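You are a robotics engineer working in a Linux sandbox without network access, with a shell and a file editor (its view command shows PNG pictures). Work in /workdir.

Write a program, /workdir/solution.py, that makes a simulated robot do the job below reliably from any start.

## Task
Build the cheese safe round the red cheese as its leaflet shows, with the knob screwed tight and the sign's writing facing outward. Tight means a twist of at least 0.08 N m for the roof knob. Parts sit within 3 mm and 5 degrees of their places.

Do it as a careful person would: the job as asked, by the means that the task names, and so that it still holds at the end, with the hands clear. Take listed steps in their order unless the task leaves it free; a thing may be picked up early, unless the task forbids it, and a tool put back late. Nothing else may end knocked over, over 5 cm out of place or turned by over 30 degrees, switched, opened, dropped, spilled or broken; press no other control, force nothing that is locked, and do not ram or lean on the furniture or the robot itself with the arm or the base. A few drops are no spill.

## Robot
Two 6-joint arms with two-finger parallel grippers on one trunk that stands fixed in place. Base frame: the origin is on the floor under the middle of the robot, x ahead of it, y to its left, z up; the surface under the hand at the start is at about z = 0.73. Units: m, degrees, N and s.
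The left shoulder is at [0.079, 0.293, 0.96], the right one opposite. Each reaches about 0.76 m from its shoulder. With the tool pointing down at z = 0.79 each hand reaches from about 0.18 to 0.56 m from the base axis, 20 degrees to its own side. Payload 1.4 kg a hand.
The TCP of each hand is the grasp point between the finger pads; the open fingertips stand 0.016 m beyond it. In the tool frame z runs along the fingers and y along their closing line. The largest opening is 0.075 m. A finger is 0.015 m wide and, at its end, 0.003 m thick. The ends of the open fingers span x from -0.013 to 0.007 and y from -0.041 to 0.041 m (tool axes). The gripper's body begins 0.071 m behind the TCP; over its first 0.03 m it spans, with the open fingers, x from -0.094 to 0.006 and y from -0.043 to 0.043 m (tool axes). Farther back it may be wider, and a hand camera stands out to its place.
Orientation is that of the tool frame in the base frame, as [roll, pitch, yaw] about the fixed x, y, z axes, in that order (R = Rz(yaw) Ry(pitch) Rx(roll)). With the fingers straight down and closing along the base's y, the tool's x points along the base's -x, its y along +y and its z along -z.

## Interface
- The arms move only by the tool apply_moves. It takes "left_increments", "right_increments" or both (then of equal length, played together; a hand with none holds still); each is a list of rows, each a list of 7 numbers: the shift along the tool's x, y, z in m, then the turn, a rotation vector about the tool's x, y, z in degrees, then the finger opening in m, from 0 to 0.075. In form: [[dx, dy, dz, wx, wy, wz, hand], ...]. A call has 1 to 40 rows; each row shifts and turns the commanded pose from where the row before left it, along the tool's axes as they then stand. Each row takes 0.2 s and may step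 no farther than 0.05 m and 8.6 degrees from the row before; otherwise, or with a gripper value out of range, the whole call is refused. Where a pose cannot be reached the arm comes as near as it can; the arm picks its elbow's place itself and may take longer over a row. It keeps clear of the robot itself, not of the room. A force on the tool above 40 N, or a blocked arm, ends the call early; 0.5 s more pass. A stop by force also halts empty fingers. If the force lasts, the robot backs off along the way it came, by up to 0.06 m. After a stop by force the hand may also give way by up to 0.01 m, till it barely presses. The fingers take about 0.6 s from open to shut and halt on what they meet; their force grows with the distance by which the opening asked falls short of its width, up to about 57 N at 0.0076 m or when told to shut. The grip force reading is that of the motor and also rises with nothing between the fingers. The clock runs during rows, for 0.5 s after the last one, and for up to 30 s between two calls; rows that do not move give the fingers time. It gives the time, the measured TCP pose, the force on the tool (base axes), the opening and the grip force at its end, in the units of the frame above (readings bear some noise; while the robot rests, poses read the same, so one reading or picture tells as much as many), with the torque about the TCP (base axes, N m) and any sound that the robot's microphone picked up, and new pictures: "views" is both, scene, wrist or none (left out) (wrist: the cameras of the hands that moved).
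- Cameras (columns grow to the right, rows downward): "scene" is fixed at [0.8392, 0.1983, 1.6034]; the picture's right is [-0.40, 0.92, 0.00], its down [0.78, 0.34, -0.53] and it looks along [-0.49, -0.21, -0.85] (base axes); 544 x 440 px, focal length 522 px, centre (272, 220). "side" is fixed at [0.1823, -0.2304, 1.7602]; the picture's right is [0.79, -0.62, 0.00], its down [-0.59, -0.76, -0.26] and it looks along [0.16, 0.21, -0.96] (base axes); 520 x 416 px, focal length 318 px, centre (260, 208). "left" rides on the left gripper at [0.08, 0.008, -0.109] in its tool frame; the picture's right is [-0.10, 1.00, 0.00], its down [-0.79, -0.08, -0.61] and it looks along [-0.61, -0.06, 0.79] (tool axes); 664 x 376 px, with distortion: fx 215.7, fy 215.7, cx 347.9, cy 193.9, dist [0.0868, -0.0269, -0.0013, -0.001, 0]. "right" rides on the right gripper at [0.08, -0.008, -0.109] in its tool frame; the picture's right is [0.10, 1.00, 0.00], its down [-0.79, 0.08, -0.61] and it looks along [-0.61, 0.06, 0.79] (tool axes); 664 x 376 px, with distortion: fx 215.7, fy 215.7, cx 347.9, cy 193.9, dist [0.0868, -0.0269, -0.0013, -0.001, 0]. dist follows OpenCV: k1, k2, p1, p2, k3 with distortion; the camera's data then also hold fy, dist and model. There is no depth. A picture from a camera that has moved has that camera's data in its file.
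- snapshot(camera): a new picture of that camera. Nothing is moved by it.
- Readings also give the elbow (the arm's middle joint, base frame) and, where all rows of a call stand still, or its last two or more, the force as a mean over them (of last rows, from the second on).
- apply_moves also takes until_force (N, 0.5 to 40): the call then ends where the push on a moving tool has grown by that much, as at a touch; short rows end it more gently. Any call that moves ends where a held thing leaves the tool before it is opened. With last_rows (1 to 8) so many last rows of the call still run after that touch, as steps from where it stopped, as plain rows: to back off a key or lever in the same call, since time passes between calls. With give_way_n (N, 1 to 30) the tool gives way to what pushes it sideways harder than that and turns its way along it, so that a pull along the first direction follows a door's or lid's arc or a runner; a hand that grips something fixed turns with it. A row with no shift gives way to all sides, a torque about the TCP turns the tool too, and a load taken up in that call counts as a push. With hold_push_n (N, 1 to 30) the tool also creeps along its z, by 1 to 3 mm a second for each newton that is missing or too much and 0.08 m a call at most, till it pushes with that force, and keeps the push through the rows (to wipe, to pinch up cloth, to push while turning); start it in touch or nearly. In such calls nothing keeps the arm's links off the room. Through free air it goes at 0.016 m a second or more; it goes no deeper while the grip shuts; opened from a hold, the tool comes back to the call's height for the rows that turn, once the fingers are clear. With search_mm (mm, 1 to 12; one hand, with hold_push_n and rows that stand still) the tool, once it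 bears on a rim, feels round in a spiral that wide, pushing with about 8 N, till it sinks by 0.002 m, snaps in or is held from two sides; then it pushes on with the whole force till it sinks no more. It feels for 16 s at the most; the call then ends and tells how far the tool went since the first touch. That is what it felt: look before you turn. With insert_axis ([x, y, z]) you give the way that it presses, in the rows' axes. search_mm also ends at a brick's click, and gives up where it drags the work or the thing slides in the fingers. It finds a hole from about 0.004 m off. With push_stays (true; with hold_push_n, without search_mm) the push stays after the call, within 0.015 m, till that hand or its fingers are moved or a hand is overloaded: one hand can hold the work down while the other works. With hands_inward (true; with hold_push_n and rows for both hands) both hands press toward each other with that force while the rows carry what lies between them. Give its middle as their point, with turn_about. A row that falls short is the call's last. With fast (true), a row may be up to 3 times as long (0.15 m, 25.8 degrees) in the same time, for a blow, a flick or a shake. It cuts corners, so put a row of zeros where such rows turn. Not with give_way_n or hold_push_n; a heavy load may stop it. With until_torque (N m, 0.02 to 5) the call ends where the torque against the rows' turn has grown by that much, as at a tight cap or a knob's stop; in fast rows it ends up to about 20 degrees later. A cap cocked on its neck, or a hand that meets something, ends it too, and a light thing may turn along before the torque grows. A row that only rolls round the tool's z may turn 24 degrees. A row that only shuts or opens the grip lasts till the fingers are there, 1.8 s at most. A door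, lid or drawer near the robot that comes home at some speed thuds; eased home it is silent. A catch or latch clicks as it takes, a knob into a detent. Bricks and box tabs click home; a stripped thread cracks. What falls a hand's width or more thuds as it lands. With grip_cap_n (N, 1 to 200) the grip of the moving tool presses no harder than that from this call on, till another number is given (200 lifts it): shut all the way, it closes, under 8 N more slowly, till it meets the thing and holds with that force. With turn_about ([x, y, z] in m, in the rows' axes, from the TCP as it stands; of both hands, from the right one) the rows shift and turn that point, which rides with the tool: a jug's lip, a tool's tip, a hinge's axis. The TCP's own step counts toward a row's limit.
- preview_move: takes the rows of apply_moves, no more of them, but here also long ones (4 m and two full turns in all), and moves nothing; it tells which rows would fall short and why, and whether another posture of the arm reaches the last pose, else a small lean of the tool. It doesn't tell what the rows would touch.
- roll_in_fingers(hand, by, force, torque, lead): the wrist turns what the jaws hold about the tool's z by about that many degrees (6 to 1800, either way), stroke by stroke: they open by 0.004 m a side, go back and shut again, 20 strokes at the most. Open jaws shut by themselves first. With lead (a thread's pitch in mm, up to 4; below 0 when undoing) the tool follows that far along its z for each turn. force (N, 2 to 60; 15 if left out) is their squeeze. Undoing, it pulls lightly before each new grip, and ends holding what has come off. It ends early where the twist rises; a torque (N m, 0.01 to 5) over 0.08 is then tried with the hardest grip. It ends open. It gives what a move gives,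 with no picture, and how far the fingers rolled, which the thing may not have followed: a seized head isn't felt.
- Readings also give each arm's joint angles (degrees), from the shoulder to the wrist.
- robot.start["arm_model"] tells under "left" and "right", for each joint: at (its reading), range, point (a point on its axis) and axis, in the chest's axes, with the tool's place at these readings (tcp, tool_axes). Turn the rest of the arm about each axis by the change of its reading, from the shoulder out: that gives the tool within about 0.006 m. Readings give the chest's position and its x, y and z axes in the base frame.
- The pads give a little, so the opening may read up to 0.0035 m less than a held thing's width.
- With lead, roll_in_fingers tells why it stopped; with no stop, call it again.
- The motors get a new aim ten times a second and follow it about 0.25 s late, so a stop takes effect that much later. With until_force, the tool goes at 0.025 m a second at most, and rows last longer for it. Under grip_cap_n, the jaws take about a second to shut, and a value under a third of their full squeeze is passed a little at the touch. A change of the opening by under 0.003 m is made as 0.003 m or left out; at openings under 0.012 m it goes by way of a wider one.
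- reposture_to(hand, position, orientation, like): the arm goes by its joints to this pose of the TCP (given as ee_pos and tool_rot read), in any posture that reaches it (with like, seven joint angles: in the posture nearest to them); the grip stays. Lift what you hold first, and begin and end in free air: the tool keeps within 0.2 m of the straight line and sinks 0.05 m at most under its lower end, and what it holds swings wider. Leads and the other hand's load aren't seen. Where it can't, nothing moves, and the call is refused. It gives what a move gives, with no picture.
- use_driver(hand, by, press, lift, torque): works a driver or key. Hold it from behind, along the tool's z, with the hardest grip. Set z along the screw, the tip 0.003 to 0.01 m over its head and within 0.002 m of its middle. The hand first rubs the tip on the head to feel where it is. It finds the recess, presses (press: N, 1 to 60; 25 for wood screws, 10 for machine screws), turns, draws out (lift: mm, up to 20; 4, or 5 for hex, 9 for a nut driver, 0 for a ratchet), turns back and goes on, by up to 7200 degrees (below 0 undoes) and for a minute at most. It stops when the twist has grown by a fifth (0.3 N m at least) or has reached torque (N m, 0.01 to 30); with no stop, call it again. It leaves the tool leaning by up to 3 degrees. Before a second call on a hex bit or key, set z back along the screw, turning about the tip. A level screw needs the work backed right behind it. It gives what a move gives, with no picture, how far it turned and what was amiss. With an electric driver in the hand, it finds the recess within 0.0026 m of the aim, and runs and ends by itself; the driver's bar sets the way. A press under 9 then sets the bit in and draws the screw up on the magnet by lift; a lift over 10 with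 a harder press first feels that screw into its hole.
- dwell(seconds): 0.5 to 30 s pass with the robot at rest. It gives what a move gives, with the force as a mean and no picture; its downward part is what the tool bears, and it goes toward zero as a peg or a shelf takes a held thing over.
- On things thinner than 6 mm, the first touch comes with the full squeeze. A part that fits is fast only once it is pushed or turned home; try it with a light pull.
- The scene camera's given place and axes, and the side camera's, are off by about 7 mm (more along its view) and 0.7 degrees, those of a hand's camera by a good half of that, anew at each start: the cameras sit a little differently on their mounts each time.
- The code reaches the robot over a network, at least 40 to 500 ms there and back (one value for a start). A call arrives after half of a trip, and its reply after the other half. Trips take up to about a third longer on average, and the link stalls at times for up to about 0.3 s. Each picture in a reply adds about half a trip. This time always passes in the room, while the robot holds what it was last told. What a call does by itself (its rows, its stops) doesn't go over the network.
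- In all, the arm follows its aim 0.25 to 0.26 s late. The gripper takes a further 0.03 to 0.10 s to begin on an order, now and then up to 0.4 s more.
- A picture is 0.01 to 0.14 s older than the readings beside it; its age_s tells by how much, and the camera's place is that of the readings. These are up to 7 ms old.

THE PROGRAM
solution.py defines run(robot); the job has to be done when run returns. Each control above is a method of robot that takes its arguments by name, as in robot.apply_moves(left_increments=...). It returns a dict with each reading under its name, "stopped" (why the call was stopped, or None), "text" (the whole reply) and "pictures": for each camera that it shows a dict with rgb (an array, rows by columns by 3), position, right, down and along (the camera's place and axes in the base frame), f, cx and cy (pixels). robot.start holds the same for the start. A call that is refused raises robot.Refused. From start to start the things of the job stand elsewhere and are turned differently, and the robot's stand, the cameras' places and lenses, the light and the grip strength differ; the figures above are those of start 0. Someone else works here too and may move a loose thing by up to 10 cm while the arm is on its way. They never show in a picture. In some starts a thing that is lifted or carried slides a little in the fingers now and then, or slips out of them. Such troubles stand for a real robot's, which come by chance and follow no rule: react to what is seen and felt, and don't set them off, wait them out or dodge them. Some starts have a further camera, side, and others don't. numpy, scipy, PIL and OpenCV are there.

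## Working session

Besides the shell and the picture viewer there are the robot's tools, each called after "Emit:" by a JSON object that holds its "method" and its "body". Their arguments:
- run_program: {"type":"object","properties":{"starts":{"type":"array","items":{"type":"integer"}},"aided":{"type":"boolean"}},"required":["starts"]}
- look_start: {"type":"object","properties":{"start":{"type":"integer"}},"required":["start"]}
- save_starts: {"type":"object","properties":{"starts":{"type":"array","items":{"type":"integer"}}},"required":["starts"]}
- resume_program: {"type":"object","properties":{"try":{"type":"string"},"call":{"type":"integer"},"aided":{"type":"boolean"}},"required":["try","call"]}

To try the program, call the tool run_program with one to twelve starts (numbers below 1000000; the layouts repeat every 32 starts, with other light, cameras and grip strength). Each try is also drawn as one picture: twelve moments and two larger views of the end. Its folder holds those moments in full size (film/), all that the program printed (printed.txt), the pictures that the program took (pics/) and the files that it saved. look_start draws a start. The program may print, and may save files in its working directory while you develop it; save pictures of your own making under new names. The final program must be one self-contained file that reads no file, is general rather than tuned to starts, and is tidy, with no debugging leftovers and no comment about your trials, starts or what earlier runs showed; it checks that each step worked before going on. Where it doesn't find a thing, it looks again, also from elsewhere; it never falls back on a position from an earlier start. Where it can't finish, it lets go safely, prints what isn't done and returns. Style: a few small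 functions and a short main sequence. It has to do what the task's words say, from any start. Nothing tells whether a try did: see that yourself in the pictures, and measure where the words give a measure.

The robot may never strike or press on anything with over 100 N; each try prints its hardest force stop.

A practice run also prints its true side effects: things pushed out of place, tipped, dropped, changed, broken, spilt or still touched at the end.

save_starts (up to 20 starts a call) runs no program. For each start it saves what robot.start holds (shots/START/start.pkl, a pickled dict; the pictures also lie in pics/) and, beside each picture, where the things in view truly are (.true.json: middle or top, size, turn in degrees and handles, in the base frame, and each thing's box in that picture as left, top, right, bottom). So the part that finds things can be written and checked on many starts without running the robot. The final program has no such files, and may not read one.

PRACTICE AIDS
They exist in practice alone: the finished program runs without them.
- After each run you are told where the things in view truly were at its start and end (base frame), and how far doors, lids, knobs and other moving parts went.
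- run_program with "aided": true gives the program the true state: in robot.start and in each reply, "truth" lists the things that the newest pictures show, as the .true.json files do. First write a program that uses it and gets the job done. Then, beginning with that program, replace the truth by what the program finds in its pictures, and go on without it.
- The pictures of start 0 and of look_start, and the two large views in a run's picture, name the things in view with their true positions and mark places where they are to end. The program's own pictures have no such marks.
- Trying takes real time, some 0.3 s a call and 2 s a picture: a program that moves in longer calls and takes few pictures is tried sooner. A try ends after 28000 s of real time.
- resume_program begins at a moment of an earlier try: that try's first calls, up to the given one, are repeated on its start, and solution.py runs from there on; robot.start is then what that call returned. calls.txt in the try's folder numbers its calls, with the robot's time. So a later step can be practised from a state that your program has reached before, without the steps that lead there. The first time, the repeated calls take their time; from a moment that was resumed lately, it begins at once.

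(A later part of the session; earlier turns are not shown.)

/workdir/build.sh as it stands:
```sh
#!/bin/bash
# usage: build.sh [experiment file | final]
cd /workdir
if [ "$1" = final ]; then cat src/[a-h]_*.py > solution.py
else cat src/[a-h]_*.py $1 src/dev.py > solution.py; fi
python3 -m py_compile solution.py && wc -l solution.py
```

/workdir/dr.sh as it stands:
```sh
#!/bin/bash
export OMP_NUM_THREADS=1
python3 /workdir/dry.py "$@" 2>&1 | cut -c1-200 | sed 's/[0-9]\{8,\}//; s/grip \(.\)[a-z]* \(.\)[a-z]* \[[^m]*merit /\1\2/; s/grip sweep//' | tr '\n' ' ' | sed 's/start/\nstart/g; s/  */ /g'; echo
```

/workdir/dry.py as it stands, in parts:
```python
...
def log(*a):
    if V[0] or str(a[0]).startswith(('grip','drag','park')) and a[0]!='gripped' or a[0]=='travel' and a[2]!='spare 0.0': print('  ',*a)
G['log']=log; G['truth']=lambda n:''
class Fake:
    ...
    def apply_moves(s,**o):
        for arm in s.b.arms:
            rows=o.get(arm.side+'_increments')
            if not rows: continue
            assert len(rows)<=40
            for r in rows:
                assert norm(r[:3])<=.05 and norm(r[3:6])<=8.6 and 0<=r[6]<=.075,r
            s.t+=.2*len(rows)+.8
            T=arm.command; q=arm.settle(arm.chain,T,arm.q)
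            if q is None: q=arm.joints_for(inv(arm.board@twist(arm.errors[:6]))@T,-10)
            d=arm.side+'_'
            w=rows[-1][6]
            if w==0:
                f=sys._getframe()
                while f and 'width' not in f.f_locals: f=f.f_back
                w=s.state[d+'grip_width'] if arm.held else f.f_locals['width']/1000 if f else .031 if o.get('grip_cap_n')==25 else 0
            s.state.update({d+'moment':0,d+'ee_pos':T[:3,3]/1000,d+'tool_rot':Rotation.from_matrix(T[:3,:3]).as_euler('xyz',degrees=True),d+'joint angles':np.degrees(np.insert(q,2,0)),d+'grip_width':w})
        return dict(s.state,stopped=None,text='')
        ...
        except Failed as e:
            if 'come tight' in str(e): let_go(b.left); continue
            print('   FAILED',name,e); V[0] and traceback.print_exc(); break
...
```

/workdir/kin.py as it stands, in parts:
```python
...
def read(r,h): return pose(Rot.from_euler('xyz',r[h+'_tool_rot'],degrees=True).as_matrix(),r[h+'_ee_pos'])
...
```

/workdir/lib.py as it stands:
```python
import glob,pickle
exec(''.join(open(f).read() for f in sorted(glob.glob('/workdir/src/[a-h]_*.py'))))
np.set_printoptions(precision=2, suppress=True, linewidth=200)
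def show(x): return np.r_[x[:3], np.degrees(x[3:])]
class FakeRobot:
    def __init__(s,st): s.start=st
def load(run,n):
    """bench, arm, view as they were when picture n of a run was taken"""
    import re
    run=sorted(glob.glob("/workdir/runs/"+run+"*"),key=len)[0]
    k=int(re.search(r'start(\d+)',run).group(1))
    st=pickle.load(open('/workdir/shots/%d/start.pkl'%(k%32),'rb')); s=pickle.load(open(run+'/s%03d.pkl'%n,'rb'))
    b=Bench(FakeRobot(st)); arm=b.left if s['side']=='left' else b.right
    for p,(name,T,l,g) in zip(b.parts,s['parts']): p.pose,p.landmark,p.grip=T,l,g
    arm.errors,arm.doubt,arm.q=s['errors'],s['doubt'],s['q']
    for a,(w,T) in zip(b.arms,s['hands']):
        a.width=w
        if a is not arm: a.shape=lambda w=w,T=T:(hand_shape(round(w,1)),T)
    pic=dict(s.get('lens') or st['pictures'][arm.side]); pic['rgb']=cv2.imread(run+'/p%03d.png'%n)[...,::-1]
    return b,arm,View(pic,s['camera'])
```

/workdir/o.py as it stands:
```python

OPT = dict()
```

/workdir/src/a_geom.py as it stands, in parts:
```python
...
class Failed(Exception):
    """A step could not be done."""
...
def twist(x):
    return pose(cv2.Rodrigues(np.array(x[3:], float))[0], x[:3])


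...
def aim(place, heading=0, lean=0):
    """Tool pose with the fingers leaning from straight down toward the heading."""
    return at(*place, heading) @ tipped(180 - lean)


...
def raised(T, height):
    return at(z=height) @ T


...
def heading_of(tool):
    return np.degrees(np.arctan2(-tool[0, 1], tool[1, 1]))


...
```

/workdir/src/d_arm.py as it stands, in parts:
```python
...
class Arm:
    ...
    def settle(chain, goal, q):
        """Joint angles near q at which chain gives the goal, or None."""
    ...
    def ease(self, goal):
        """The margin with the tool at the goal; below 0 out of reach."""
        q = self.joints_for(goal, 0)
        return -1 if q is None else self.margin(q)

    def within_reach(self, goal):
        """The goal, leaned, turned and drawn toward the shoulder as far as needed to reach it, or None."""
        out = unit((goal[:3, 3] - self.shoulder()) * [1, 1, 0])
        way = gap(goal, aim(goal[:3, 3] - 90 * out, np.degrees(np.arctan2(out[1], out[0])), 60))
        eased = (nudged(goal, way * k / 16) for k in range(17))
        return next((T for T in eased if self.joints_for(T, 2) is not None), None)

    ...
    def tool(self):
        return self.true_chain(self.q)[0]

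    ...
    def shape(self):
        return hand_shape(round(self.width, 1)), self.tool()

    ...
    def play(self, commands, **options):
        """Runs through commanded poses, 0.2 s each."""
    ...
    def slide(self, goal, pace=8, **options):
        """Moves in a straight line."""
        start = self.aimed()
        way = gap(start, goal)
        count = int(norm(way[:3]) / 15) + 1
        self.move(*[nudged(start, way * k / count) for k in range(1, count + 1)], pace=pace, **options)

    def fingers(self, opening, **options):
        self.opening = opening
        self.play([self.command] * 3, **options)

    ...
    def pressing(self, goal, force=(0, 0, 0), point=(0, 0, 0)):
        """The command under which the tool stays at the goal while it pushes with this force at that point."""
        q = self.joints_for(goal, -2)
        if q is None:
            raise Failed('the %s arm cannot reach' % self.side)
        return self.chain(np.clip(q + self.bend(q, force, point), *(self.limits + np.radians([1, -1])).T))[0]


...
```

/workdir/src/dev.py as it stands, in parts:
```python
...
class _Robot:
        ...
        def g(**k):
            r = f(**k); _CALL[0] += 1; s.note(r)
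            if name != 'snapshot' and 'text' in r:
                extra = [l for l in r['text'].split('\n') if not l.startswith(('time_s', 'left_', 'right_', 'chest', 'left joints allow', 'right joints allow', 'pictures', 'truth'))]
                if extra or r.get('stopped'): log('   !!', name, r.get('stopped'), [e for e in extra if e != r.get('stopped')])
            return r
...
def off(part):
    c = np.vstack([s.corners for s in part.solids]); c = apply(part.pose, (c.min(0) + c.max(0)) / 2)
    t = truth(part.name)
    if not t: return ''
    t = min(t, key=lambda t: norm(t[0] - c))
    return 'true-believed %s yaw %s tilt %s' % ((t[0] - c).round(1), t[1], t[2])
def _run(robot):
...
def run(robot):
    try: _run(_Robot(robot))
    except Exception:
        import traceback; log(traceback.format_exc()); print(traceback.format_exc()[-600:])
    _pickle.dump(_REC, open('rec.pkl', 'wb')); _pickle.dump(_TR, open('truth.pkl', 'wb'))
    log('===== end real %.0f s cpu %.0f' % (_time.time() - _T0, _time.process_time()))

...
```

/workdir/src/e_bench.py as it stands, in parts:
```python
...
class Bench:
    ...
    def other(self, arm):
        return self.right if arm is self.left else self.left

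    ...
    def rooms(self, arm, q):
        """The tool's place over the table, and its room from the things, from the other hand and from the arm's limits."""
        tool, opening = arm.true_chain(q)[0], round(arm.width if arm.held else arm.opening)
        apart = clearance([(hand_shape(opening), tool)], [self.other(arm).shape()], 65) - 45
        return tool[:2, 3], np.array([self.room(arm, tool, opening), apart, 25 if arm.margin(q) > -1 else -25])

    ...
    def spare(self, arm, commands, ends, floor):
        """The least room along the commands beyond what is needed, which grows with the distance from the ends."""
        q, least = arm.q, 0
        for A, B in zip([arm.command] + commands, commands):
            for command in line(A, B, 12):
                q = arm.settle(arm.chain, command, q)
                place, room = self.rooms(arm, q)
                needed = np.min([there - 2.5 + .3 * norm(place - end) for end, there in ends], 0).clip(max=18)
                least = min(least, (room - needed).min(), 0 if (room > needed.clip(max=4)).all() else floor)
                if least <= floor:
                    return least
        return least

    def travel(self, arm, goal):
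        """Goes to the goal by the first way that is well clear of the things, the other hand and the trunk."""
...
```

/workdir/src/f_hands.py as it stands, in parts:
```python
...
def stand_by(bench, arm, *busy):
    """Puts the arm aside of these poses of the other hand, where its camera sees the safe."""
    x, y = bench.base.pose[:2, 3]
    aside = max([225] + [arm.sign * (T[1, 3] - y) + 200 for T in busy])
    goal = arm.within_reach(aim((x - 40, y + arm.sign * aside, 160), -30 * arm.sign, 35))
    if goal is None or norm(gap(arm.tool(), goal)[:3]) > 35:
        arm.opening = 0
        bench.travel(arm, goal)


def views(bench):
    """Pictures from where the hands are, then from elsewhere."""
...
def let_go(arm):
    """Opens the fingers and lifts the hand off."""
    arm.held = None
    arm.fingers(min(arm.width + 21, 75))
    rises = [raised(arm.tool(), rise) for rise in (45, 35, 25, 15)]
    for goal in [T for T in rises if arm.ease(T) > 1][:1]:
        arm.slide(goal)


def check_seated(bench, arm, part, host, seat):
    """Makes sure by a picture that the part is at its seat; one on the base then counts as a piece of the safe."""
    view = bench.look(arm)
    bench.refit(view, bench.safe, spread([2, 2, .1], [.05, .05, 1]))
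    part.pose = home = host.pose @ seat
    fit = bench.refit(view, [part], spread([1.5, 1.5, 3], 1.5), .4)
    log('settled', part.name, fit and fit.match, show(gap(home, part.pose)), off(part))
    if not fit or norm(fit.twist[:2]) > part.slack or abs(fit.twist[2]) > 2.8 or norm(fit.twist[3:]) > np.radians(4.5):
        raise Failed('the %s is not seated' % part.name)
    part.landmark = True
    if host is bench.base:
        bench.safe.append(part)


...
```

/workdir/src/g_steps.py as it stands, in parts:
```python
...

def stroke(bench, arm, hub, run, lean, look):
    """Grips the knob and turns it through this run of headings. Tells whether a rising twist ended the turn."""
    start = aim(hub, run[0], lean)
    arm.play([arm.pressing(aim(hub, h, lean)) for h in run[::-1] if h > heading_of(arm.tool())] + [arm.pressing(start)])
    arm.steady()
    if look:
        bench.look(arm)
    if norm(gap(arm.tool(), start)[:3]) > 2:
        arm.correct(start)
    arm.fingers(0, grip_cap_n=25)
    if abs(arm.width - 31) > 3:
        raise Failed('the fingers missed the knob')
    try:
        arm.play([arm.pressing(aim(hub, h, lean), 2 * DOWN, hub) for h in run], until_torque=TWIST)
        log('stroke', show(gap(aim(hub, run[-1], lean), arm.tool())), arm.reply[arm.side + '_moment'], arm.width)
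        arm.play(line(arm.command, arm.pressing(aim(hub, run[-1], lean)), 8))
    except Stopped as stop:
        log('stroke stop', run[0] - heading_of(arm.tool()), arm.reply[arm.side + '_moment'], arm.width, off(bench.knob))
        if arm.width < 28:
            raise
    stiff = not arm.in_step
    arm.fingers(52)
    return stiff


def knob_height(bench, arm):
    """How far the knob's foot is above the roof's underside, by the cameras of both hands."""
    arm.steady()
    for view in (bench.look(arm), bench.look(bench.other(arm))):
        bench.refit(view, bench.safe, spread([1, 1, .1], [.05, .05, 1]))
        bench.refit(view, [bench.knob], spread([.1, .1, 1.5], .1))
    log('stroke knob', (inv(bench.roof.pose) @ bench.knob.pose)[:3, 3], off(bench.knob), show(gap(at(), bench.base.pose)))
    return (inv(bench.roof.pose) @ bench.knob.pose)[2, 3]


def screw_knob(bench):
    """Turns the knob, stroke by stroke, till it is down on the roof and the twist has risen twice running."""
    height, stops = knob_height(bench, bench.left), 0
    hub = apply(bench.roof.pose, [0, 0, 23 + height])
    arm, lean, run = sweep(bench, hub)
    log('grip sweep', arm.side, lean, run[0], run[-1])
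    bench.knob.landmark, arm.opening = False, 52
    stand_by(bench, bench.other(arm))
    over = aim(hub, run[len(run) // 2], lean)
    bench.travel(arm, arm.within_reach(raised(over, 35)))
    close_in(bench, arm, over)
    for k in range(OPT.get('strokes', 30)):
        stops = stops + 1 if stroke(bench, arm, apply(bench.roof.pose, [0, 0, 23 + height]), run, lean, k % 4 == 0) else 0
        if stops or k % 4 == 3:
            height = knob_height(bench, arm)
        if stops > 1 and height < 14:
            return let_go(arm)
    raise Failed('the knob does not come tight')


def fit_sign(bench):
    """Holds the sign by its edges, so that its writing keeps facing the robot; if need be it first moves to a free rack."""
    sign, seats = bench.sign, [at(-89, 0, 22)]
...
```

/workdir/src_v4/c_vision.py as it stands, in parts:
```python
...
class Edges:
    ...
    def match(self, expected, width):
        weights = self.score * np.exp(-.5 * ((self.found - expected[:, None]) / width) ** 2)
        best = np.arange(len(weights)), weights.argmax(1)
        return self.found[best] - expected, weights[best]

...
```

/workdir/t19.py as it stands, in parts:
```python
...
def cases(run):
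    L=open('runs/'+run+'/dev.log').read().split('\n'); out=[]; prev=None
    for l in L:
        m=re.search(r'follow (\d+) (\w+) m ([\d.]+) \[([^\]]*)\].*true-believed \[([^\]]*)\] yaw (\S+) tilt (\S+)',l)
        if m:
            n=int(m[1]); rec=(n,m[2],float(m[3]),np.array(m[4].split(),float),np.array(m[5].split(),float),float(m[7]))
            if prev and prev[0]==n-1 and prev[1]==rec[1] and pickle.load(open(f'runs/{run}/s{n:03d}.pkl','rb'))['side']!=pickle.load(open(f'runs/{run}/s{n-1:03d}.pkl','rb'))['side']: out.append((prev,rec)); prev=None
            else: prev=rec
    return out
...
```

```bash
cd /workdir && cat > ed.py <<'E'
def sub(p,a,b,cnt=1):
    p=p if '.' in p else __import__('glob').glob('/workdir/src/'+p+'_*.py')[0]
    s=open(p).read(); assert s.count(a)>=1,(p,a); open(p,'w').write(s.replace(a,b) if cnt==0 else s.replace(a,b,cnt))
def between(p,a,b,new):
    p=p if '.' in p else __import__('glob').glob('/workdir/src/'+p+'_*.py')[0]
    s=open(p).read(); i=s.index(a); j=s.index(b,i) if b else len(s); open(p,'w').write(s[:i]+new+s[j:])
E
python3 - <<'E'
from ed import *
sub('e',"[self.other(arm).shape()], 65) - 45","[self.other(arm).shape()], 65) - 40")
sub('e',".clip(max=18)",".clip(max=[18, 0, 0])")
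sub('f',"""y) + 200 for T""","""y) + 215 for T""")
sub('f',"""        arm.opening = 0
        bench.travel(arm, goal)
""","""        bench.travel(arm, goal)
    if arm.opening:
        arm.fingers(0)
""")
between('f',"    rises = [raised","def check_seated","""    rises = [raised(arm.tool(), rise) for rise in (45, 35)]
    goal = next((T for T in rises if arm.ease(T) > 1), arm.within_reach(rises[1]))
    if goal is not None:
        arm.slide(goal)


""")
sub('g',"""            return let_go(arm)
""","""            return swing(arm, hub, run[len(run) // 2], lean), let_go(arm)
""")
sub('g',"""def stroke(bench""",'''def swing(arm, hub, heading, lean):
    """Swings the open hand round the knob to this heading."""
    now = heading_of(arm.tool())
    arm.play([arm.pressing(aim(hub, h, lean)) for h in np.linspace(now, heading, int(abs(heading - now) / 7.5) + 2)[1:]])


def stroke(bench''')
sub('g',"""    arm.play([arm.pressing(aim(hub, h, lean)) for h in run[::-1] if h > heading_of(arm.tool())] + [arm.pressing(start)])
""","""    swing(arm, hub, run[0], lean)
""")
sub('g',"""        if stops > 1 and height < 14:
            return swing(arm, hub, run[len(run) // 2], lean), let_go(arm)
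    raise Failed('the knob does not come tight')
""","""        if stops > 1 and height < 14:
            break
    swing(arm, hub, run[len(run) // 2], lean)
    let_go(arm)
    if stops < 2 or height >= 14:
        raise Failed('the knob does not come tight')
""")
sub('dry.py',"let_go(b.left); continue","continue")
sub('dry.py',"""            T=arm.command; q=arm.settle(arm.chain,T,arm.q)
""","""            T=arm.command; q=arm.q; A=T
            for r in rows[::-1]: A=A@inv(twist(np.r_[np.array(r[:3])*1000,np.radians(r[3:6])]))
            for r in rows:
                A=A@twist(np.r_[np.array(r[:3])*1000,np.radians(r[3:6])]); q=arm.settle(arm.chain,A,q) if q is not None else None
""")
E
./build.sh o.py; ./dr.sh 23 13 0 > /tmp/d1.txt & OFF="[-6,-16,12]" ./dr.sh 24 16 26; wait; cat /tmp/d1.txt
```

```text
1434 solution.py

start 24 [ 435. -122. 730.] dr27 cr29 drag [-0. 0. 0.] pl31 pl33 pl33 pl36 sl30 sr35 sl33 sl33 rr36 kr35 right 15 126 -84 grip sign sl25 sl24 sim 544 s, 108 pictures, cpu 62 s 
start 16 [ 535. -122. 730.] dr27 cr28 drag [-57.53 69.21 0. ] bl31 pl31 pl33 pl33 pl34 sl30 sl31 sl34 travel left spare -8.2 20 sl34 rr35 kr27 right 15 112 -49 sl30 sim 526 s, 103 pictures, cpu 58 s 
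start 26 [535. -22. 730.] dr27 cr24 kl19 drag [-57.53 69.21 0. ] bl36 pl32 pl33 pl33 pl35 sl31 sl33 sl35 sl34 rr35 kr34 left 35 42 -112 sl30 sim 569 s, 111 pictures, cpu 65 s 

start 23 [485. -72. 730.] dr27 cr28 drag [-28.76 34.61 0. ] bl36 pl32 pl33 pl33 pl35 sl32 sl32 sl35 travel left spare -0.5 24 sl34 rr35 kr35 right 15 119 -49 grip sign sl25 sl29 sim 564 s, 110 pictures, cpu 52 s 
start 13 [485. -72. 730.] dr27 cr28 drag [-28.76 34.61 0. ] bl36 pl32 pl33 pl33 pl35 sl32 sl32 sl35 travel left spare -0.6 24 sl34 rr35 kl21 right 15 119 -49 grip sign sl25 sl29 sim 575 s, 110 pictures, cpu 61 s 
start 0 [485. -22. 730.] dr27 cr28 drag [-28.76 34.61 0. ] bl36 pl33 pl33 pl33 pl36 sl32 sl33 sl35 sl35 rr35 kr35 left 20 42 -112 grip sign sl25 sl29 sim 562 s, 110 pictures, cpu 66 s 
```

```bash
cd /workdir && cat o.py && ./build.sh o.py && grep -n "def let_go" -A12 src/f_hands.py && grep -n "def swing" src/g_steps.py && ls runs | tail -3
```

```text
OPT = dict()
1434 solution.py
161:def let_go(arm):
162-    """Opens the fingers and lifts the hand off."""
163-    arm.held = None
164-    arm.fingers(min(arm.width + 21, 75))
165-    rises = [raised(arm.tool(), rise) for rise in (45, 35)]
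166-    goal = next((T for T in rises if arm.ease(T) > 1), arm.within_reach(rises[1]))
167-    if goal is not None:
168-        arm.slide(goal)
169-
170-
171-def check_seated(bench, arm, part, host, seat):
172-    """Makes sure by a picture that the part is at its seat; one on the base then counts as a piece of the safe."""
173-    view = bench.look(arm)
122:def swing(arm, hub, heading, lean):
021_start24
022_start2
022_start23
```

Emit:
{"method": "run_program", "body": {"starts": [24,16,31,13], "aided": true}}

```text
start 24: the program ran to its end; ended at 4 s after 2 calls; force stops 0; side effects: none; picture: runs/023_start24/film.png
truly, at the start (base frame, m): corner post middle [0.505, 0.185, 0.802], turned -90.0 degrees; corner post middle [0.505, 0.127, 0.802], turned 0.0 degrees; corner post middle [0.505, 0.069, 0.802], turned -90.0 degrees; corner post middle [0.505, 0.011, 0.802], turned -180.0 degrees; fly screen middle [0.265, 0.13, 0.79], turned -90.0 degrees; fly screen middle [0.311, 0.13, 0.79], turned -90.0 degrees; fly screen middle [0.357, 0.13, 0.79], turned -90.0 degrees; fly screen middle [0.403, 0.13, 0.79], turned -90.0 degrees; cheese dish middle [0.29, -0.275, 0.75], turned -90.0 degrees; waxed cheese truckle middle [0.317, -0.48, 0.751], turned -168.0 degrees; cheese safe roof middle [0.465, -0.34, 0.763], turned -90.0 degrees; slate sign middle [0.26, -0.005, 0.765], turned -90.0 degrees; roof knob middle [0.228, -0.117, 0.755], turned 102.0 degrees; cheese safe base middle [0.425, -0.122, 0.754], turned -90.0 degrees; green work board middle [0.39, -0.11, 0.745], turned -90.0 degrees; red napkin middle [0.615, 0.398, 0.747], its own corners [[0.594, 0.502, 0.731], [0.522, 0.385, 0.735], [0.606, 0.254, 0.756], [0.717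, 0.454, 0.731]], 35% lying open
truly, at the end (base frame, m): corner post middle [0.505, 0.185, 0.802], turned -90.0 degrees; corner post middle [0.505, 0.127, 0.802], turned 0.0 degrees; corner post middle [0.505, 0.069, 0.802], turned -90.0 degrees; corner post middle [0.505, 0.011, 0.802], turned -180.0 degrees; fly screen middle [0.265, 0.13, 0.79], turned -90.0 degrees; fly screen middle [0.311, 0.13, 0.79], turned -90.0 degrees; fly screen middle [0.357, 0.13, 0.79], turned -90.0 degrees; fly screen middle [0.403, 0.13, 0.79], turned -90.0 degrees; cheese dish middle [0.29, -0.275, 0.75], turned -90.0 degrees; waxed cheese truckle middle [0.317, -0.48, 0.751], turned -168.0 degrees; cheese safe roof middle [0.465, -0.34, 0.763], turned -90.0 degrees; slate sign middle [0.26, -0.005, 0.765], turned -90.0 degrees; roof knob middle [0.228, -0.117, 0.755], turned 102.0 degrees; cheese safe base middle [0.425, -0.122, 0.754], turned -90.0 degrees; green work board middle [0.39, -0.11, 0.745], turned -90.0 degrees; red napkin middle [0.615, 0.398, 0.747], its own corners [[0.594, 0.502, 0.731], [0.522, 0.385, 0.735], [0.606, 0.254, 0.756], [0.717, 0.454, 0.731]], 35% lying open
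 attempt
    step(bench, *details)
    ~~~~^^^^^^^^^^^^^^^^^
  File "solution.py", line 1096, in survey
    if bench.find_board(arm):
       ~~~~~~~~~~~~~~~~^^^^^
  File "solution.py", line 704, in find_board
    view = self.picture(arm)
  File "solution.py", line 1357, in _pic
    log('picture', view.n, arm.side); _TR.append((view.n, [(t['name'], np.array(t['centre']) * 1000 - TRUTH.get('o', 0), t['yaw'], t['tilt']) for t in TRUTH.get('now', [])]))
                                                                                                                         ~^^^^^^^
KeyError: 'yaw'

start 16: the program ran to its end; ended at 30 s after 12 calls; force stops 0; side effects: none; picture: runs/023_start16/film.png
truly, at the start (base frame, m): corner post middle [0.605, 0.185, 0.802], turned -90.0 degrees; corner post middle [0.605, 0.127, 0.802], turned 0.0 degrees; corner post middle [0.605, 0.069, 0.802], turned -90.0 degrees; corner post middle [0.605, 0.011, 0.802], turned -180.0 degrees; fly screen middle [0.365, 0.13, 0.79], turned -90.0 degrees; fly screen middle [0.411, 0.13, 0.79], turned -90.0 degrees; fly screen middle [0.457, 0.13, 0.79], turned -90.0 degrees; fly screen middle [0.503, 0.13, 0.79], turned -90.0 degrees; cheese dish middle [0.39, -0.275, 0.75], turned -90.0 degrees; waxed cheese truckle middle [0.45, -0.47, 0.751], turned -62.0 degrees; cheese safe roof middle [0.565, -0.34, 0.763], turned -90.0 degrees; slate sign middle [0.36, -0.005, 0.765], turned -90.0 degrees; roof knob middle [0.314, -0.038, 0.745], turned -130.0 degrees; green work board middle [0.49, -0.11, 0.745], turned -90.0 degrees; cheese safe base middle [0.525, -0.122, 0.754], turned -90.0 degrees
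truly, at the end (base frame, m): corner post middle [0.605, 0.185, 0.802], turned -90.0 degrees; corner post middle [0.605, 0.127, 0.802], turned 0.0 degrees; corner post middle [0.605, 0.069, 0.802], turned -90.0 degrees; corner post middle [0.605, 0.011, 0.802], turned -180.0 degrees; fly screen middle [0.365, 0.13, 0.79], turned -90.0 degrees; fly screen middle [0.411, 0.13, 0.79], turned -90.0 degrees; fly screen middle [0.457, 0.13, 0.79], turned -90.0 degrees; fly screen middle [0.503, 0.13, 0.79], turned -90.0 degrees; cheese dish middle [0.39, -0.275, 0.75], turned -90.0 degrees; waxed cheese truckle middle [0.45, -0.47, 0.751], turned -62.0 degrees; cheese safe roof middle [0.565, -0.34, 0.763], turned -90.0 degrees; slate sign middle [0.36, -0.005, 0.765], turned -90.0 degrees; roof knob middle [0.314, -0.038, 0.745], turned -130.0 degrees; green work board middle [0.49, -0.11, 0.745], turned -90.0 degrees; cheese safe base middle [0.525, -0.122, 0.754], turned -90.0 degrees; red napkin middle [0.715, 0.398, 0.747], its own corners [[0.694, 0.502, 0.731], [0.622, 0.385, 0.735], [0.706, 0.254, 0.756], [0.817, 0.454, 0.731]], 35% lying open
  File "solution.py", line 970, in pick
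    if not bench.sees(bench.look(arm), part):
                      ~~~~~~~~~~^^^^^
  File "solution.py", line 682, in look
    view = view or self.picture(arm)
                   ~~~~~~~~~~~~^^^^^
  File "solution.py", line 1357, in _pic
    log('picture', view.n, arm.side); _TR.append((view.n, [(t['name'], np.array(t['centre']) * 1000 - TRUTH.get('o', 0), t['yaw'], t['tilt']) for t in TRUTH.get('now', [])]))
                                                                                                                         ~^^^^^^^
KeyError: 'yaw'

start 31: the program ran to its end; ended at 24 s after 12 calls; force stops 0; side effects: none; picture: runs/023_start31/film.png
truly, at the start (base frame, m): corner post middle [0.605, 0.235, 0.802], turned -90.0 degrees; corner post middle [0.605, 0.177, 0.802], turned 0.0 degrees; corner post middle [0.605, 0.119, 0.802], turned -90.0 degrees; corner post middle [0.605, 0.061, 0.802], turned -180.0 degrees; fly screen middle [0.365, 0.18, 0.79], turned -90.0 degrees; fly screen middle [0.411, 0.18, 0.79], turned -90.0 degrees; fly screen middle [0.457, 0.18, 0.79], turned -90.0 degrees; fly screen middle [0.503, 0.18, 0.79], turned -90.0 degrees; cheese dish middle [0.392, -0.235, 0.75], turned -102.0 degrees; waxed cheese truckle middle [0.361, -0.346, 0.761], turned 154.0 degrees; cheese safe roof middle [0.565, -0.29, 0.763], turned -90.0 degrees; slate sign middle [0.36, 0.045, 0.765], turned -90.0 degrees; roof knob middle [0.312, -0.131, 0.744], turned -75.0 degrees; cheese safe base middle [0.525, -0.072, 0.754], turned -90.0 degrees; green work board middle [0.49, -0.06, 0.745], turned -90.0 degrees
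truly, at the end (base frame, m): corner post middle [0.605, 0.235, 0.802], turned -90.0 degrees; corner post middle [0.605, 0.177, 0.802], turned 0.0 degrees; corner post middle [0.605, 0.119, 0.802], turned -90.0 degrees; corner post middle [0.605, 0.061, 0.802], turned -180.0 degrees; fly screen middle [0.365, 0.18, 0.79], turned -90.0 degrees; fly screen middle [0.411, 0.18, 0.79], turned -90.0 degrees; fly screen middle [0.457, 0.18, 0.79], turned -90.0 degrees; fly screen middle [0.503, 0.18, 0.79], turned -90.0 degrees; cheese dish middle [0.392, -0.235, 0.75], turned -102.0 degrees; waxed cheese truckle middle [0.361, -0.346, 0.761], turned 154.0 degrees; cheese safe roof middle [0.565, -0.29, 0.763], turned -90.0 degrees; slate sign middle [0.36, 0.045, 0.765], turned -90.0 degrees; roof knob middle [0.312, -0.131, 0.744], turned -75.0 degrees; green work board middle [0.49, -0.06, 0.745], turned -90.0 degrees; cheese safe base middle [0.525, -0.072, 0.754], turned -90.0 degrees; red napkin middle [0.715, 0.448, 0.747], its own corners [[0.694, 0.552, 0.731], [0.621, 0.436, 0.735], [0.706, 0.304, 0.756], [0.817, 0.504, 0.731]], 35% lying open
  File "solution.py", line 970, in pick
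    if not bench.sees(bench.look(arm), part):
                      ~~~~~~~~~~^^^^^
  File "solution.py", line 682, in look
    view = view or self.picture(arm)
                   ~~~~~~~~~~~~^^^^^
  File "solution.py", line 1357, in _pic
    log('picture', view.n, arm.side); _TR.append((view.n, [(t['name'], np.array(t['centre']) * 1000 - TRUTH.get('o', 0), t['yaw'], t['tilt']) for t in TRUTH.get('now', [])]))
                                                                                                                         ~^^^^^^^
KeyError: 'yaw'

start 13: the program ran to its end; ended at 37 s after 20 calls; force stops 0; side effects: none; picture: runs/023_start13/film.png
truly, at the start (base frame, m): corner post middle [0.555, 0.235, 0.802], turned -90.0 degrees; corner post middle [0.555, 0.177, 0.802], turned 0.0 degrees; corner post middle [0.555, 0.119, 0.802], turned -90.0 degrees; corner post middle [0.555, 0.061, 0.802], turned -180.0 degrees; fly screen middle [0.315, 0.18, 0.79], turned -90.0 degrees; fly screen middle [0.361, 0.18, 0.79], turned -90.0 degrees; fly screen middle [0.407, 0.18, 0.79], turned -90.0 degrees; fly screen middle [0.453, 0.18, 0.79], turned -90.0 degrees; cheese dish middle [0.34, -0.225, 0.75], turned -90.0 degrees; waxed cheese truckle middle [0.284, -0.405, 0.757], turned 2.0 degrees; cheese safe roof middle [0.515, -0.29, 0.763], turned -90.0 degrees; slate sign middle [0.31, 0.045, 0.765], turned -90.0 degrees; roof knob middle [0.263, 0.067, 0.745], turned -80.0 degrees; cheese safe base middle [0.474, -0.072, 0.754], turned -90.0 degrees; green work board middle [0.44, -0.06, 0.745], turned -90.0 degrees
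truly, at the end (base frame, m): corner post middle [0.555, 0.235, 0.802], turned -90.0 degrees; corner post middle [0.555, 0.177, 0.802], turned 0.0 degrees; corner post middle [0.555, 0.119, 0.802], turned -90.0 degrees; corner post middle [0.555, 0.061, 0.802], turned -180.0 degrees; fly screen middle [0.315, 0.18, 0.79], turned -90.0 degrees; fly screen middle [0.361, 0.18, 0.79], turned -90.0 degrees; fly screen middle [0.407, 0.18, 0.79], turned -90.0 degrees; fly screen middle [0.453, 0.18, 0.79], turned -90.0 degrees; cheese dish middle [0.322, -0.292, 0.75], turned -87.0 degrees; waxed cheese truckle middle [0.284, -0.405, 0.757], turned 2.0 degrees; cheese safe roof middle [0.515, -0.29, 0.763], turned -90.0 degrees; slate sign middle [0.31, 0.045, 0.765], turned -90.0 degrees; roof knob middle [0.263, 0.067, 0.745], turned -80.0 degrees; green work board middle [0.44, -0.06, 0.745], turned -90.0 degrees; cheese safe base middle [0.474, -0.072, 0.754], turned -90.0 degrees; red napkin middle [0.665, 0.448, 0.747], its own corners [[0.644, 0.552, 0.731], [0.572, 0.435, 0.735], [0.656, 0.304, 0.756], [0.767, 0.504, 0.731]], 35% lying open
  File "solution.py", line 970, in pick
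    if not bench.sees(bench.look(arm), part):
                      ~~~~~~~~~~^^^^^
  File "solution.py", line 682, in look
    view = view or self.picture(arm)
                   ~~~~~~~~~~~~^^^^^
  File "solution.py", line 1357, in _pic
    log('picture', view.n, arm.side); _TR.append((view.n, [(t['name'], np.array(t['centre']) * 1000 - TRUTH.get('o', 0), t['yaw'], t['tilt']) for t in TRUTH.get('now', [])]))
                                                                                                                         ~^^^^^^^
KeyError: 'yaw'
```

```bash
cd /workdir && python3 - <<'E'
from ed import *
sub('src/dev.py',"t['yaw'], t['tilt']) for t in TRUTH.get('now', [])]))","t.get('yaw'), t.get('tilt')) for t in TRUTH.get('now', []) if 'centre' in t]))")
E
./build.sh o.py
```

```text
1434 solution.py
```

Emit:
{"method": "run_program", "body": {"starts": [24,16,31,13], "aided": true}}

```text
start 24: the program ran to its end; ended at 1791 s after 665 calls; force stops 0; side effects: none; picture: runs/024_start24/film.png
truly, at the start (base frame, m): corner post middle [0.505, 0.185, 0.802], turned -90.0 degrees; corner post middle [0.505, 0.127, 0.802], turned 0.0 degrees; corner post middle [0.505, 0.069, 0.802], turned -90.0 degrees; corner post middle [0.505, 0.011, 0.802], turned -180.0 degrees; fly screen middle [0.265, 0.13, 0.79], turned -90.0 degrees; fly screen middle [0.311, 0.13, 0.79], turned -90.0 degrees; fly screen middle [0.357, 0.13, 0.79], turned -90.0 degrees; fly screen middle [0.403, 0.13, 0.79], turned -90.0 degrees; cheese dish middle [0.29, -0.275, 0.75], turned -90.0 degrees; waxed cheese truckle middle [0.317, -0.48, 0.751], turned -168.0 degrees; cheese safe roof middle [0.465, -0.34, 0.763], turned -90.0 degrees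; slate sign middle [0.26, -0.005, 0.765], turned -90.0 degrees; roof knob middle [0.228, -0.117, 0.755], turned 102.0 degrees; cheese safe base middle [0.425, -0.122, 0.754], turned -90.0 degrees; green work board middle [0.39, -0.11, 0.745], turned -90.0 degrees; red napkin middle [0.615, 0.398, 0.747], its own corners [[0.594, 0.502, 0.731], [0.522, 0.385, 0.735], [0.606, 0.254, 0.756], [0.717, 0.454, 0.731]], 35% lying open
truly, at the end (base frame, m): corner post middle [0.373, -0.059, 0.808], turned -90.0 degrees; corner post middle [0.372, -0.184, 0.808], turned 0.0 degrees; corner post middle [0.497, -0.06, 0.808], turned 180.0 degrees; corner post middle [0.497, -0.184, 0.808], turned 90.0 degrees; fly screen middle [0.39, -0.121, 0.862], turned -128.0 degrees; fly screen middle [0.434, -0.059, 0.811], turned 0.0 degrees; fly screen middle [0.434, -0.184, 0.811], turned 180.0 degrees; fly screen middle [0.497, -0.122, 0.811], turned -90.0 degrees; cheese dish middle [0.433, -0.122, 0.774], turned -88.0 degrees; waxed cheese truckle middle [0.435, -0.121, 0.789], turned -167.0 degrees; cheese safe roof middle [0.435, -0.121, 0.876], turned -90.0 degrees; slate sign middle [0.26, -0.005, 0.765], turned -90.0 degrees; roof knob middle [0.228, -0.117, 0.755], turned 102.0 degrees; cheese safe base middle [0.424, -0.121, 0.754], turned -90.0 degrees; green work board middle [0.39, -0.11, 0.745], turned -90.0 degrees
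Trouble: the post is not seated.
Trouble: the post is not seated.
Trouble: the screen is not seated.
Trouble: the screen is not seated.
Trouble: the screen is not seated.
Trouble: the roof does not go in.
Trouble: the roof is not seated.
Trouble: the roof is not seated.
Trouble: the roof is not seated.
Trouble: the roof is not seated.

start 16: the program ran to its end; ended at 1781 s after 654 calls; force stops 1, the hardest at 40 N; side effects: none; picture: runs/024_start16/film.png
truly, at the start (base frame, m): corner post middle [0.605, 0.185, 0.802], turned -90.0 degrees; corner post middle [0.605, 0.127, 0.802], turned 0.0 degrees; corner post middle [0.605, 0.069, 0.802], turned -90.0 degrees; corner post middle [0.605, 0.011, 0.802], turned -180.0 degrees; fly screen middle [0.365, 0.13, 0.79], turned -90.0 degrees; fly screen middle [0.411, 0.13, 0.79], turned -90.0 degrees; fly screen middle [0.457, 0.13, 0.79], turned -90.0 degrees; fly screen middle [0.503, 0.13, 0.79], turned -90.0 degrees; cheese dish middle [0.39, -0.275, 0.75], turned -90.0 degrees; waxed cheese truckle middle [0.45, -0.47, 0.751], turned -62.0 degrees; cheese safe roof middle [0.565, -0.34, 0.763], turned -90.0 degrees; slate sign middle [0.36, -0.005, 0.765], turned -90.0 degrees; roof knob middle [0.314, -0.038, 0.745], turned -130.0 degrees; green work board middle [0.49, -0.11, 0.745], turned -90.0 degrees; cheese safe base middle [0.525, -0.122, 0.754], turned -90.0 degrees
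truly, at the end (base frame, m): corner post middle [0.47, 0.051, 0.752], turned 89.0 degrees; corner post middle [0.409, -0.113, 0.808], turned -2.0 degrees; corner post middle [0.538, 0.007, 0.808], turned 178.0 degrees; corner post middle [0.533, -0.117, 0.808], turned 88.0 degrees; fly screen middle [0.405, -0.041, 0.811], turned -89.0 degrees; fly screen middle [0.463, 0.015, 0.811], turned 3.0 degrees; fly screen middle [0.47, -0.114, 0.811], turned -2.0 degrees; fly screen middle [0.535, -0.055, 0.811], turned -92.0 degrees; cheese dish middle [0.474, -0.055, 0.774], turned -93.0 degrees; waxed cheese truckle middle [0.479, -0.058, 0.789], turned -3.0 degrees; cheese safe roof middle [0.472, -0.053, 0.871], turned -92.0 degrees; slate sign middle [0.36, -0.005, 0.765], turned -90.0 degrees; roof knob middle [0.472, -0.053, 0.886], turned 21.0 degrees; cheese safe base middle [0.463, -0.053, 0.754], turned -92.0 degrees; green work board middle [0.49, -0.11, 0.745], turned -90.0 degrees
Trouble: stopped in row 8 (left hand): the force on the tool passed its limit at 40 N (the readings are from after the stop); the commanded pose is now the measured one.
Trouble: stopped in row 19 (right hand): the held thing left the tool; the commanded pose is now the measured one.
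Trouble: stopped in row 23 (right hand): the held thing left the tool; the commanded pose is now the measured one.
Trouble: stopped in row 20 (right hand): the held thing left the tool; the commanded pose is now the measured one.
Trouble: stopped in row 19 (right hand): the held thing left the tool; the commanded pose is now the measured one.
Trouble: stopped in row 20 (right hand): the held thing left the tool; the commanded pose is now the measured one.

start 31: the program ran to its end; ended at 663 s after 322 calls; force stops 0; side effects: none; picture: runs/024_start31/film.png
truly, at the start (base frame, m): corner post middle [0.605, 0.235, 0.802], turned -90.0 degrees; corner post middle [0.605, 0.177, 0.802], turned 0.0 degrees; corner post middle [0.605, 0.119, 0.802], turned -90.0 degrees; corner post middle [0.605, 0.061, 0.802], turned -180.0 degrees; fly screen middle [0.365, 0.18, 0.79], turned -90.0 degrees; fly screen middle [0.411, 0.18, 0.79], turned -90.0 degrees; fly screen middle [0.457, 0.18, 0.79], turned -90.0 degrees; fly screen middle [0.503, 0.18, 0.79], turned -90.0 degrees; cheese dish middle [0.392, -0.235, 0.75], turned -102.0 degrees; waxed cheese truckle middle [0.361, -0.346, 0.761], turned 154.0 degrees; cheese safe roof middle [0.565, -0.29, 0.763], turned -90.0 degrees; slate sign middle [0.36, 0.045, 0.765], turned -90.0 degrees; roof knob middle [0.312, -0.131, 0.744], turned -75.0 degrees; cheese safe base middle [0.525, -0.072, 0.754], turned -90.0 degrees; green work board middle [0.49, -0.06, 0.745], turned -90.0 degrees
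truly, at the end (base frame, m): corner post middle [0.41, 0.054, 0.808], turned -89.0 degrees; corner post middle [0.413, -0.07, 0.808], turned -1.0 degrees; corner post middle [0.534, 0.057, 0.808], turned -179.0 degrees; corner post middle [0.537, -0.067, 0.808], turned 92.0 degrees; fly screen middle [0.365, 0.18, 0.79], turned -90.0 degrees; fly screen middle [0.411, 0.18, 0.79], turned -90.0 degrees; fly screen middle [0.478, -0.075, 0.778], turned 91.0 degrees; fly screen middle [0.535, -0.005, 0.811], turned -89.0 degrees; cheese dish middle [0.475, -0.007, 0.774], turned -97.0 degrees; waxed cheese truckle middle [0.479, -0.009, 0.789], turned 150.0 degrees; cheese safe roof middle [0.565, -0.29, 0.763], turned -90.0 degrees; slate sign middle [0.36, 0.045, 0.765], turned -90.0 degrees; roof knob middle [0.312, -0.128, 0.744], turned -75.0 degrees; cheese safe base middle [0.463, -0.007, 0.754], turned -89.0 degrees; green work board middle [0.49, -0.06, 0.745], turned -90.0 degrees
Trouble: the screen is not seated.
Trouble: the screen is not seated.
Trouble: the screen is not found.
Trouble: the screen is not found.
Trouble: the screen is not found.

start 13: the program ran to its end; ended at 991 s after 386 calls; force stops 0; side effects: none; picture: runs/024_start13/film.png
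truly, at the start (base frame, m): corner post middle [0.555, 0.235, 0.802], turned -90.0 degrees; corner post middle [0.555, 0.177, 0.802], turned 0.0 degrees; corner post middle [0.555, 0.119, 0.802], turned -90.0 degrees; corner post middle [0.555, 0.061, 0.802], turned -180.0 degrees; fly screen middle [0.315, 0.18, 0.79], turned -90.0 degrees; fly screen middle [0.361, 0.18, 0.79], turned -90.0 degrees; fly screen middle [0.407, 0.18, 0.79], turned -90.0 degrees; fly screen middle [0.453, 0.18, 0.79], turned -90.0 degrees; cheese dish middle [0.34, -0.225, 0.75], turned -90.0 degrees; waxed cheese truckle middle [0.284, -0.405, 0.757], turned 2.0 degrees; cheese safe roof middle [0.515, -0.29, 0.763], turned -90.0 degrees; slate sign middle [0.31, 0.045, 0.765], turned -90.0 degrees; roof knob middle [0.263, 0.067, 0.745], turned -80.0 degrees; cheese safe base middle [0.474, -0.072, 0.754], turned -90.0 degrees; green work board middle [0.44, -0.06, 0.745], turned -90.0 degrees
truly, at the end (base frame, m): corner post middle [0.393, 0.02, 0.808], turned -87.0 degrees; corner post middle [0.396, -0.047, 0.776], turned 1.0 degrees; corner post middle [0.517, 0.025, 0.808], turned -178.0 degrees; corner post middle [0.522, -0.099, 0.808], turned 93.0 degrees; fly screen middle [0.316, 0.18, 0.79], turned -90.0 degrees; fly screen middle [0.362, 0.18, 0.79], turned -90.0 degrees; fly screen middle [0.455, -0.128, 0.767], turned 9.0 degrees; fly screen middle [0.52, -0.036, 0.811], turned -88.0 degrees; cheese dish middle [0.459, -0.039, 0.774], turned -93.0 degrees; waxed cheese truckle middle [0.465, -0.039, 0.789], turned 6.0 degrees; cheese safe roof middle [0.516, -0.29, 0.763], turned -90.0 degrees; slate sign middle [0.311, 0.045, 0.765], turned -90.0 degrees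; roof knob middle [0.263, 0.067, 0.745], turned -80.0 degrees; green work board middle [0.441, -0.06, 0.745], turned -90.0 degrees; cheese safe base middle [0.447, -0.04, 0.754], turned -88.0 degrees
Trouble: the screen is not seated.
Trouble: the screen is not seated.
Trouble: stopped in row 22 (left hand): the arm was blocked; the commanded pose is now the measured one.
Trouble: the screen is not found.
Trouble: the screen is not found.
```

```bash
cd /workdir; for s in 24 16 31 13; do grep "===== end" runs/024_start$s/dev.log; done; cat > sm.sh <<'E'
#!/bin/bash
# sm.sh run : one line per step
d=$(ls -d /workdir/runs/$1 /workdir/runs/$1* 2>/dev/null | head -1)
python3 - $d <<'P'
import sys,re
out='';hops=0
def r(s): return re.sub(r' +',' ',re.sub(r'(\.\d)\d+',r'\1',s)).replace('true-believed','tb').replace('[ ','[')
for l in open(sys.argv[1]+'/dev.log'):
    m=re.match(r'\[(\d+)\] (.*)',l)
    if not m: continue
    c,t=m[1],m[2].strip()
    if t.startswith('hop '): hops+=1; continue
    if hops and t.startswith(('pressed','settled','trouble','=====')): out+=' h%d'%hops; hops=0
    if t.startswith('====='): out+='\n%s@%s'%(t[6:].split(' call')[0],c)
    elif t.startswith('pressed'): out+=' p%s'%r(t).split('[')[1].split()[2]
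    elif t.startswith('settled'):
        v=r(t); g=v.split('[')[1].split(']')[0].split(); out+=' s%s(%s)'%(v.split()[2],' '.join(g[:3]))+(' tb'+v.split('tb ')[1].split(' yaw')[0]+'t'+v.split()[-1] if 'tb ' in v else '')
    elif t.startswith('trouble'): out+=' !!@%s %s;'%(c,t[8:60])
    elif t.startswith('stroke stop'): out+=' STOP'+r(t)[11:45]
    elif t.startswith('stroke knob'): out+=' k'+r(t).split('[')[1].split(']')[0].split()[2]
    elif t.startswith('stroke'): out+=' '+r(t).split('[')[2].split(']')[0].split()[-1].replace('0.','.')
    elif t.startswith('travel') and 'spare 0.0' not in t: out+=' T'+t.split()[3]
    elif t.startswith('follow') and abs(float(r(t).split('[')[1].split()[2]))>2.5: out+=' F%s:%s'%(t.split()[1],r(t).split('[')[1].split()[2])
print(out[1:])
P
E
chmod +x sm.sh; ./sm.sh 024_start31;  ./sm.sh 024_start13
```

```text
[665] ===== end real 1573 s cpu 272
[654] ===== end real 1499 s cpu 250
[322] ===== end real 609 s cpu 148
[386] ===== end real 917 s cpu 161
looking round@0
dish@7 h1 p-2.2 s0.9(-1.0 -0.7 -0.4) tb[0.1 -0.3 0.5]t0
cheese@31 h1 s0.7(-0.1 -1.5 -0.5) tb[-0.9 -0.3 0.5]t0
making room@52
drawing the base near@52
post 1@65 h1 p-1.1 s0.8(-0.2 2.4 0.1) tb[0.2 2.8 0.7]t0
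post 2@87 h4 p-0.9 s0.5(-0.3 -0.2 -0.1) tb[0.1 1.7 0.9]t0
post 3@115 h1 p-1.1 s0.7(0.1 0.0 -0.7) tb[-1.2 1.3 1.3]t0
post 4@137 F51:-2.9 h1 p-4.6 s0.5(0.8 1.1 -0.3) tb[-0.2 0.3 0.7]t0
screen 1@159 h1 p-3.3 s0.8(-0.0 0. -2.4) tb[-0. 1.9 2.3]t0
screen 2@180 h2 p-2.8 s0.7(-1.7 0.2 5.0) tb[-3.3 -1.2 -5.4]t0 !!@202 the screen is not seated; F74:-5.4 h1 p28.7 sNone(0. 0. 0.) tb[-2.1 -7.7 -33.3]t90 !!@233 the screen is not seated; !!@260 the screen is not found; !!@287 the screen is not found; !!@314 the screen is not found;
clear@320
end real 609 s cpu 148@322
looking round@0
dish@15 h1 p-2.1 s0.8(-0.7 -1.3 -0.6) tb[-0.1 0.3 0.6]t0
cheese@38 h1 s0.8(-0.5 0.7 -2.5) tb[0.3 -0.6 2.6]t0
making room@60
drawing the base near@60
post 1@73 h1 p-1.6 s0.8(0.1 -0.3 0.1) tb[-0.1 0.5 0.5]t0
post 2@95 h2 p-1.0 s0.6(-0.3 0.1 -0.7) tb[-0.5 0.3 1.4]t0
post 3@117 h1 p-0.9 s0.7(-0.8 0.0 -0.6) tb[-0.7 0.4 1.2]t0
post 4@139 h1 p-0.2 s0.6(0.0 0.3 -0.9) tb[-1.3 -0.1 1.6]t0
screen 1@161 h1 p-1.4 s0.9(-0.0 -0.0 -2.4) tb[-0.4 1.6 2.6]t0
screen 2@181 h1 p9.8 s0.8(1.0 1.6 5.5) tb[-8.3 1.2 5.3]t1 !!@203 the screen is not seated; h1 p8.0 s0.8(0.1 -0.3 8.0) tb[-8.4 1.4 2.8]t1 !!@234 the screen is not seated; h19 p47.6 h1 !!@299 stopped in row 22 (left hand): the arm was blocked; ; F102:-12.4 h6 p1.7 !!@351 the screen is not found; !!@378 the screen is not found;
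clear@384
end real 917 s cpu 161@386
```

```bash
cd /workdir && ./sm.sh 024_start24;  ./sm.sh 024_start16
```

```text
looking round@0
dish@11 h1 p-0.9 s0.9(-1.9 -0.3 0.0) tb[1. -0.6 -0.1]t0
cheese@34 h1 s0.8(-0.8 0.3 -2.6) tb[0.8 0.7 2.6]t0
making room@53
drawing the base near@53
post 1@53 h1 p-1.3 s0.8(3.7 2.0 0.4) tb[0.4 1.5 0.3]t0 !!@76 the post is not seated; h1 p-1.9 s0.8(4.2 2.5 0.7) tb[-0. 1.9 -0. ]t0 !!@108 the post is not seated; h3 p-2.1 s0.9(1.3 0.9 0.2) tb[-0.5 0.4 0.6]t0
post 2@146 h3 p-1.1 s0.7(-0.0 0.2 -0.3) tb[2.2 2.1 0.9]t0
post 3@174 h2 p-1.1 s0.8(0.1 0.2 0.) tb[1.1 1.5 0.9]t0
post 4@197 F73:-2.6 h1 p9.8 h1 p9.7 h1 p-1.9 s0.6(-0.6 -1.1 -1.0) tb[0.5 1.8 1.4]t0
screen 1@231 h1 p-1.0 sNone(0. 0. 0.) tb[1. 1.9 -0.2]t0 !!@251 the screen is not seated; F91:-5.8 h2 p-1.4 s1.0(0.1 0.2 -0.0) tb[1.9 1.5 -0.2]t0
screen 2@283 h1 p8.9 s0.9(-0.2 -0.1 5.9) tb[-0.8 -0.3 4.2]t0 !!@305 the screen is not seated; F110:-4.3 h1 p-0.5 s0.9(-0.2 0.1 1.6) tb[-0.8 0.9 -1.4]t0
screen 3@339 h1 p-0.9 s0.9(-1.0 0.2 -1.4) tb[-0.1 1.8 1. ]t0
screen 4@361 h3 p8.2 s0.7(-0.1 -1.6 3.8) tb[1.1 6.2 5.4]t1 !!@388 the screen is not seated; F134:3.8 F135:-4.2 h2 p37.8 s0.6(0.6 0.0 0.1) tb[-3.1 9.9 63.9]t42
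roof@420 h45 !!@514 the roof does not go in; F169:-4.8 h3 p2.8 s0.7(1.5 1.1 4.0) tb[0.6 0.8 0.4]t3 !!@556 the roof is not seated; h1 p2.6 s0.8(1.6 0.3 3.8) tb[-0.2 0.3 -0.4]t3 !!@587 the roof is not seated; h1 p2.4 s0.8(0.5 0.0 3.7) tb[-0.5 -0.3 0.7]t3 !!@618 the roof is not seated; h5 p2.8 s0.8(-0.1 1.6 3.6) tb[0.1 0.2 0.8]t3 !!@657 the roof is not seated;
clear@663
end real 1573 s cpu 272@665
looking round@0
dish@7 h1 p-1.6 s0.8(-1.4 -0.8 -0.8) tb[-0.4 -0.2 0.8]t0
cheese@33 h1 s0.8(0.6 -1.2 -2.4) tb[-0.5 1.2 2.4]t0
making room@54
drawing the base near@54
post 1@67 h1 p-2.2 !!@87 stopped in row 8 (left hand): the force on the tool ; h1 p-3.6 s0.8(0.2 -0.0 0.6) tb[0. 0.1 0.1]t0
post 2@123 T-6.6 h1 p-2. s0.6(-0.0 -0.5 -0.1) tb[-0.2 0.9 1. ]t0
post 3@144 h1 p-3.1 s0.7(0.3 0.6 -0.4) tb[-0.1 0.3 1. ]t0
post 4@166 F61:-5.1 h1 p7.9 h1 p7.5 h1 p8.1 h1 p7.9 h1 p7.4 s0.4(-0.4 2.3 0.5) tb[-1.5 0.1 14.9]t0
screen 1@208 h2 p-4.4 s1.0(0.1 -0.3 1.8) tb[0.5 0. -1.8]t0
screen 2@230 h1 p-5.2 s0.9(0.0 0.1 -0.2) tb[1.1 0.4 0.5]t0
screen 3@252 T-4.9 h1 p-2.5 s0.9(0.0 0.5 -1.0) tb[-2.5 1.9 1.2]t0
screen 4@274 h1 p-2.2 s0.7(-2.6 -0.7 1.5) tb[0.6 5.9 -1.4]t0
roof@295 h6 p-0.4 s0.8(-0.5 0.1 0.9) tb[-0.3 -0.9 -1.3]t0
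knob@331 h2 p-1.2 s0.8(-0.4 -0.0 0.5) tb[-0.2 -0.2 -0.4]t0
screwing@355 k17.6 .0 .1 .0 .0 k15.9 .1 .0 .0 .1 k14.2 .0 .0 .0 .0 k12.3 .0 .4 .4 .4 k11.9 .4 .4 .4 .4 k12.0 STOP 118.7 [-0.0, 0.0, -0.0] 1.6 tb [- !!@518 stopped in row 19 (right hand): the held thing left ; k12.2 STOP 151.2 [-0.0, 0.0, 0.0] 0.0 tb [-5 !!@541 stopped in row 23 (right hand): the held thing left ; k12.2 .3 .3 .4 STOP 130.3 [0.0, 0.0, -0.0] 0.0 tb [-5 !!@582 stopped in row 20 (right hand): the held thing left ; k12.2 .3 .3 .3 STOP 125.1 [-0.0, 0.0, -0.0] 0.0 tb [- !!@623 stopped in row 19 (right hand): the held thing left ; k12.0 STOP 122.5 [-0.0, 0.1, -0.0] 4.6 tb [- !!@646 stopped in row 20 (right hand): the held thing left ;
clear@652
end real 1499 s cpu 250@654
```

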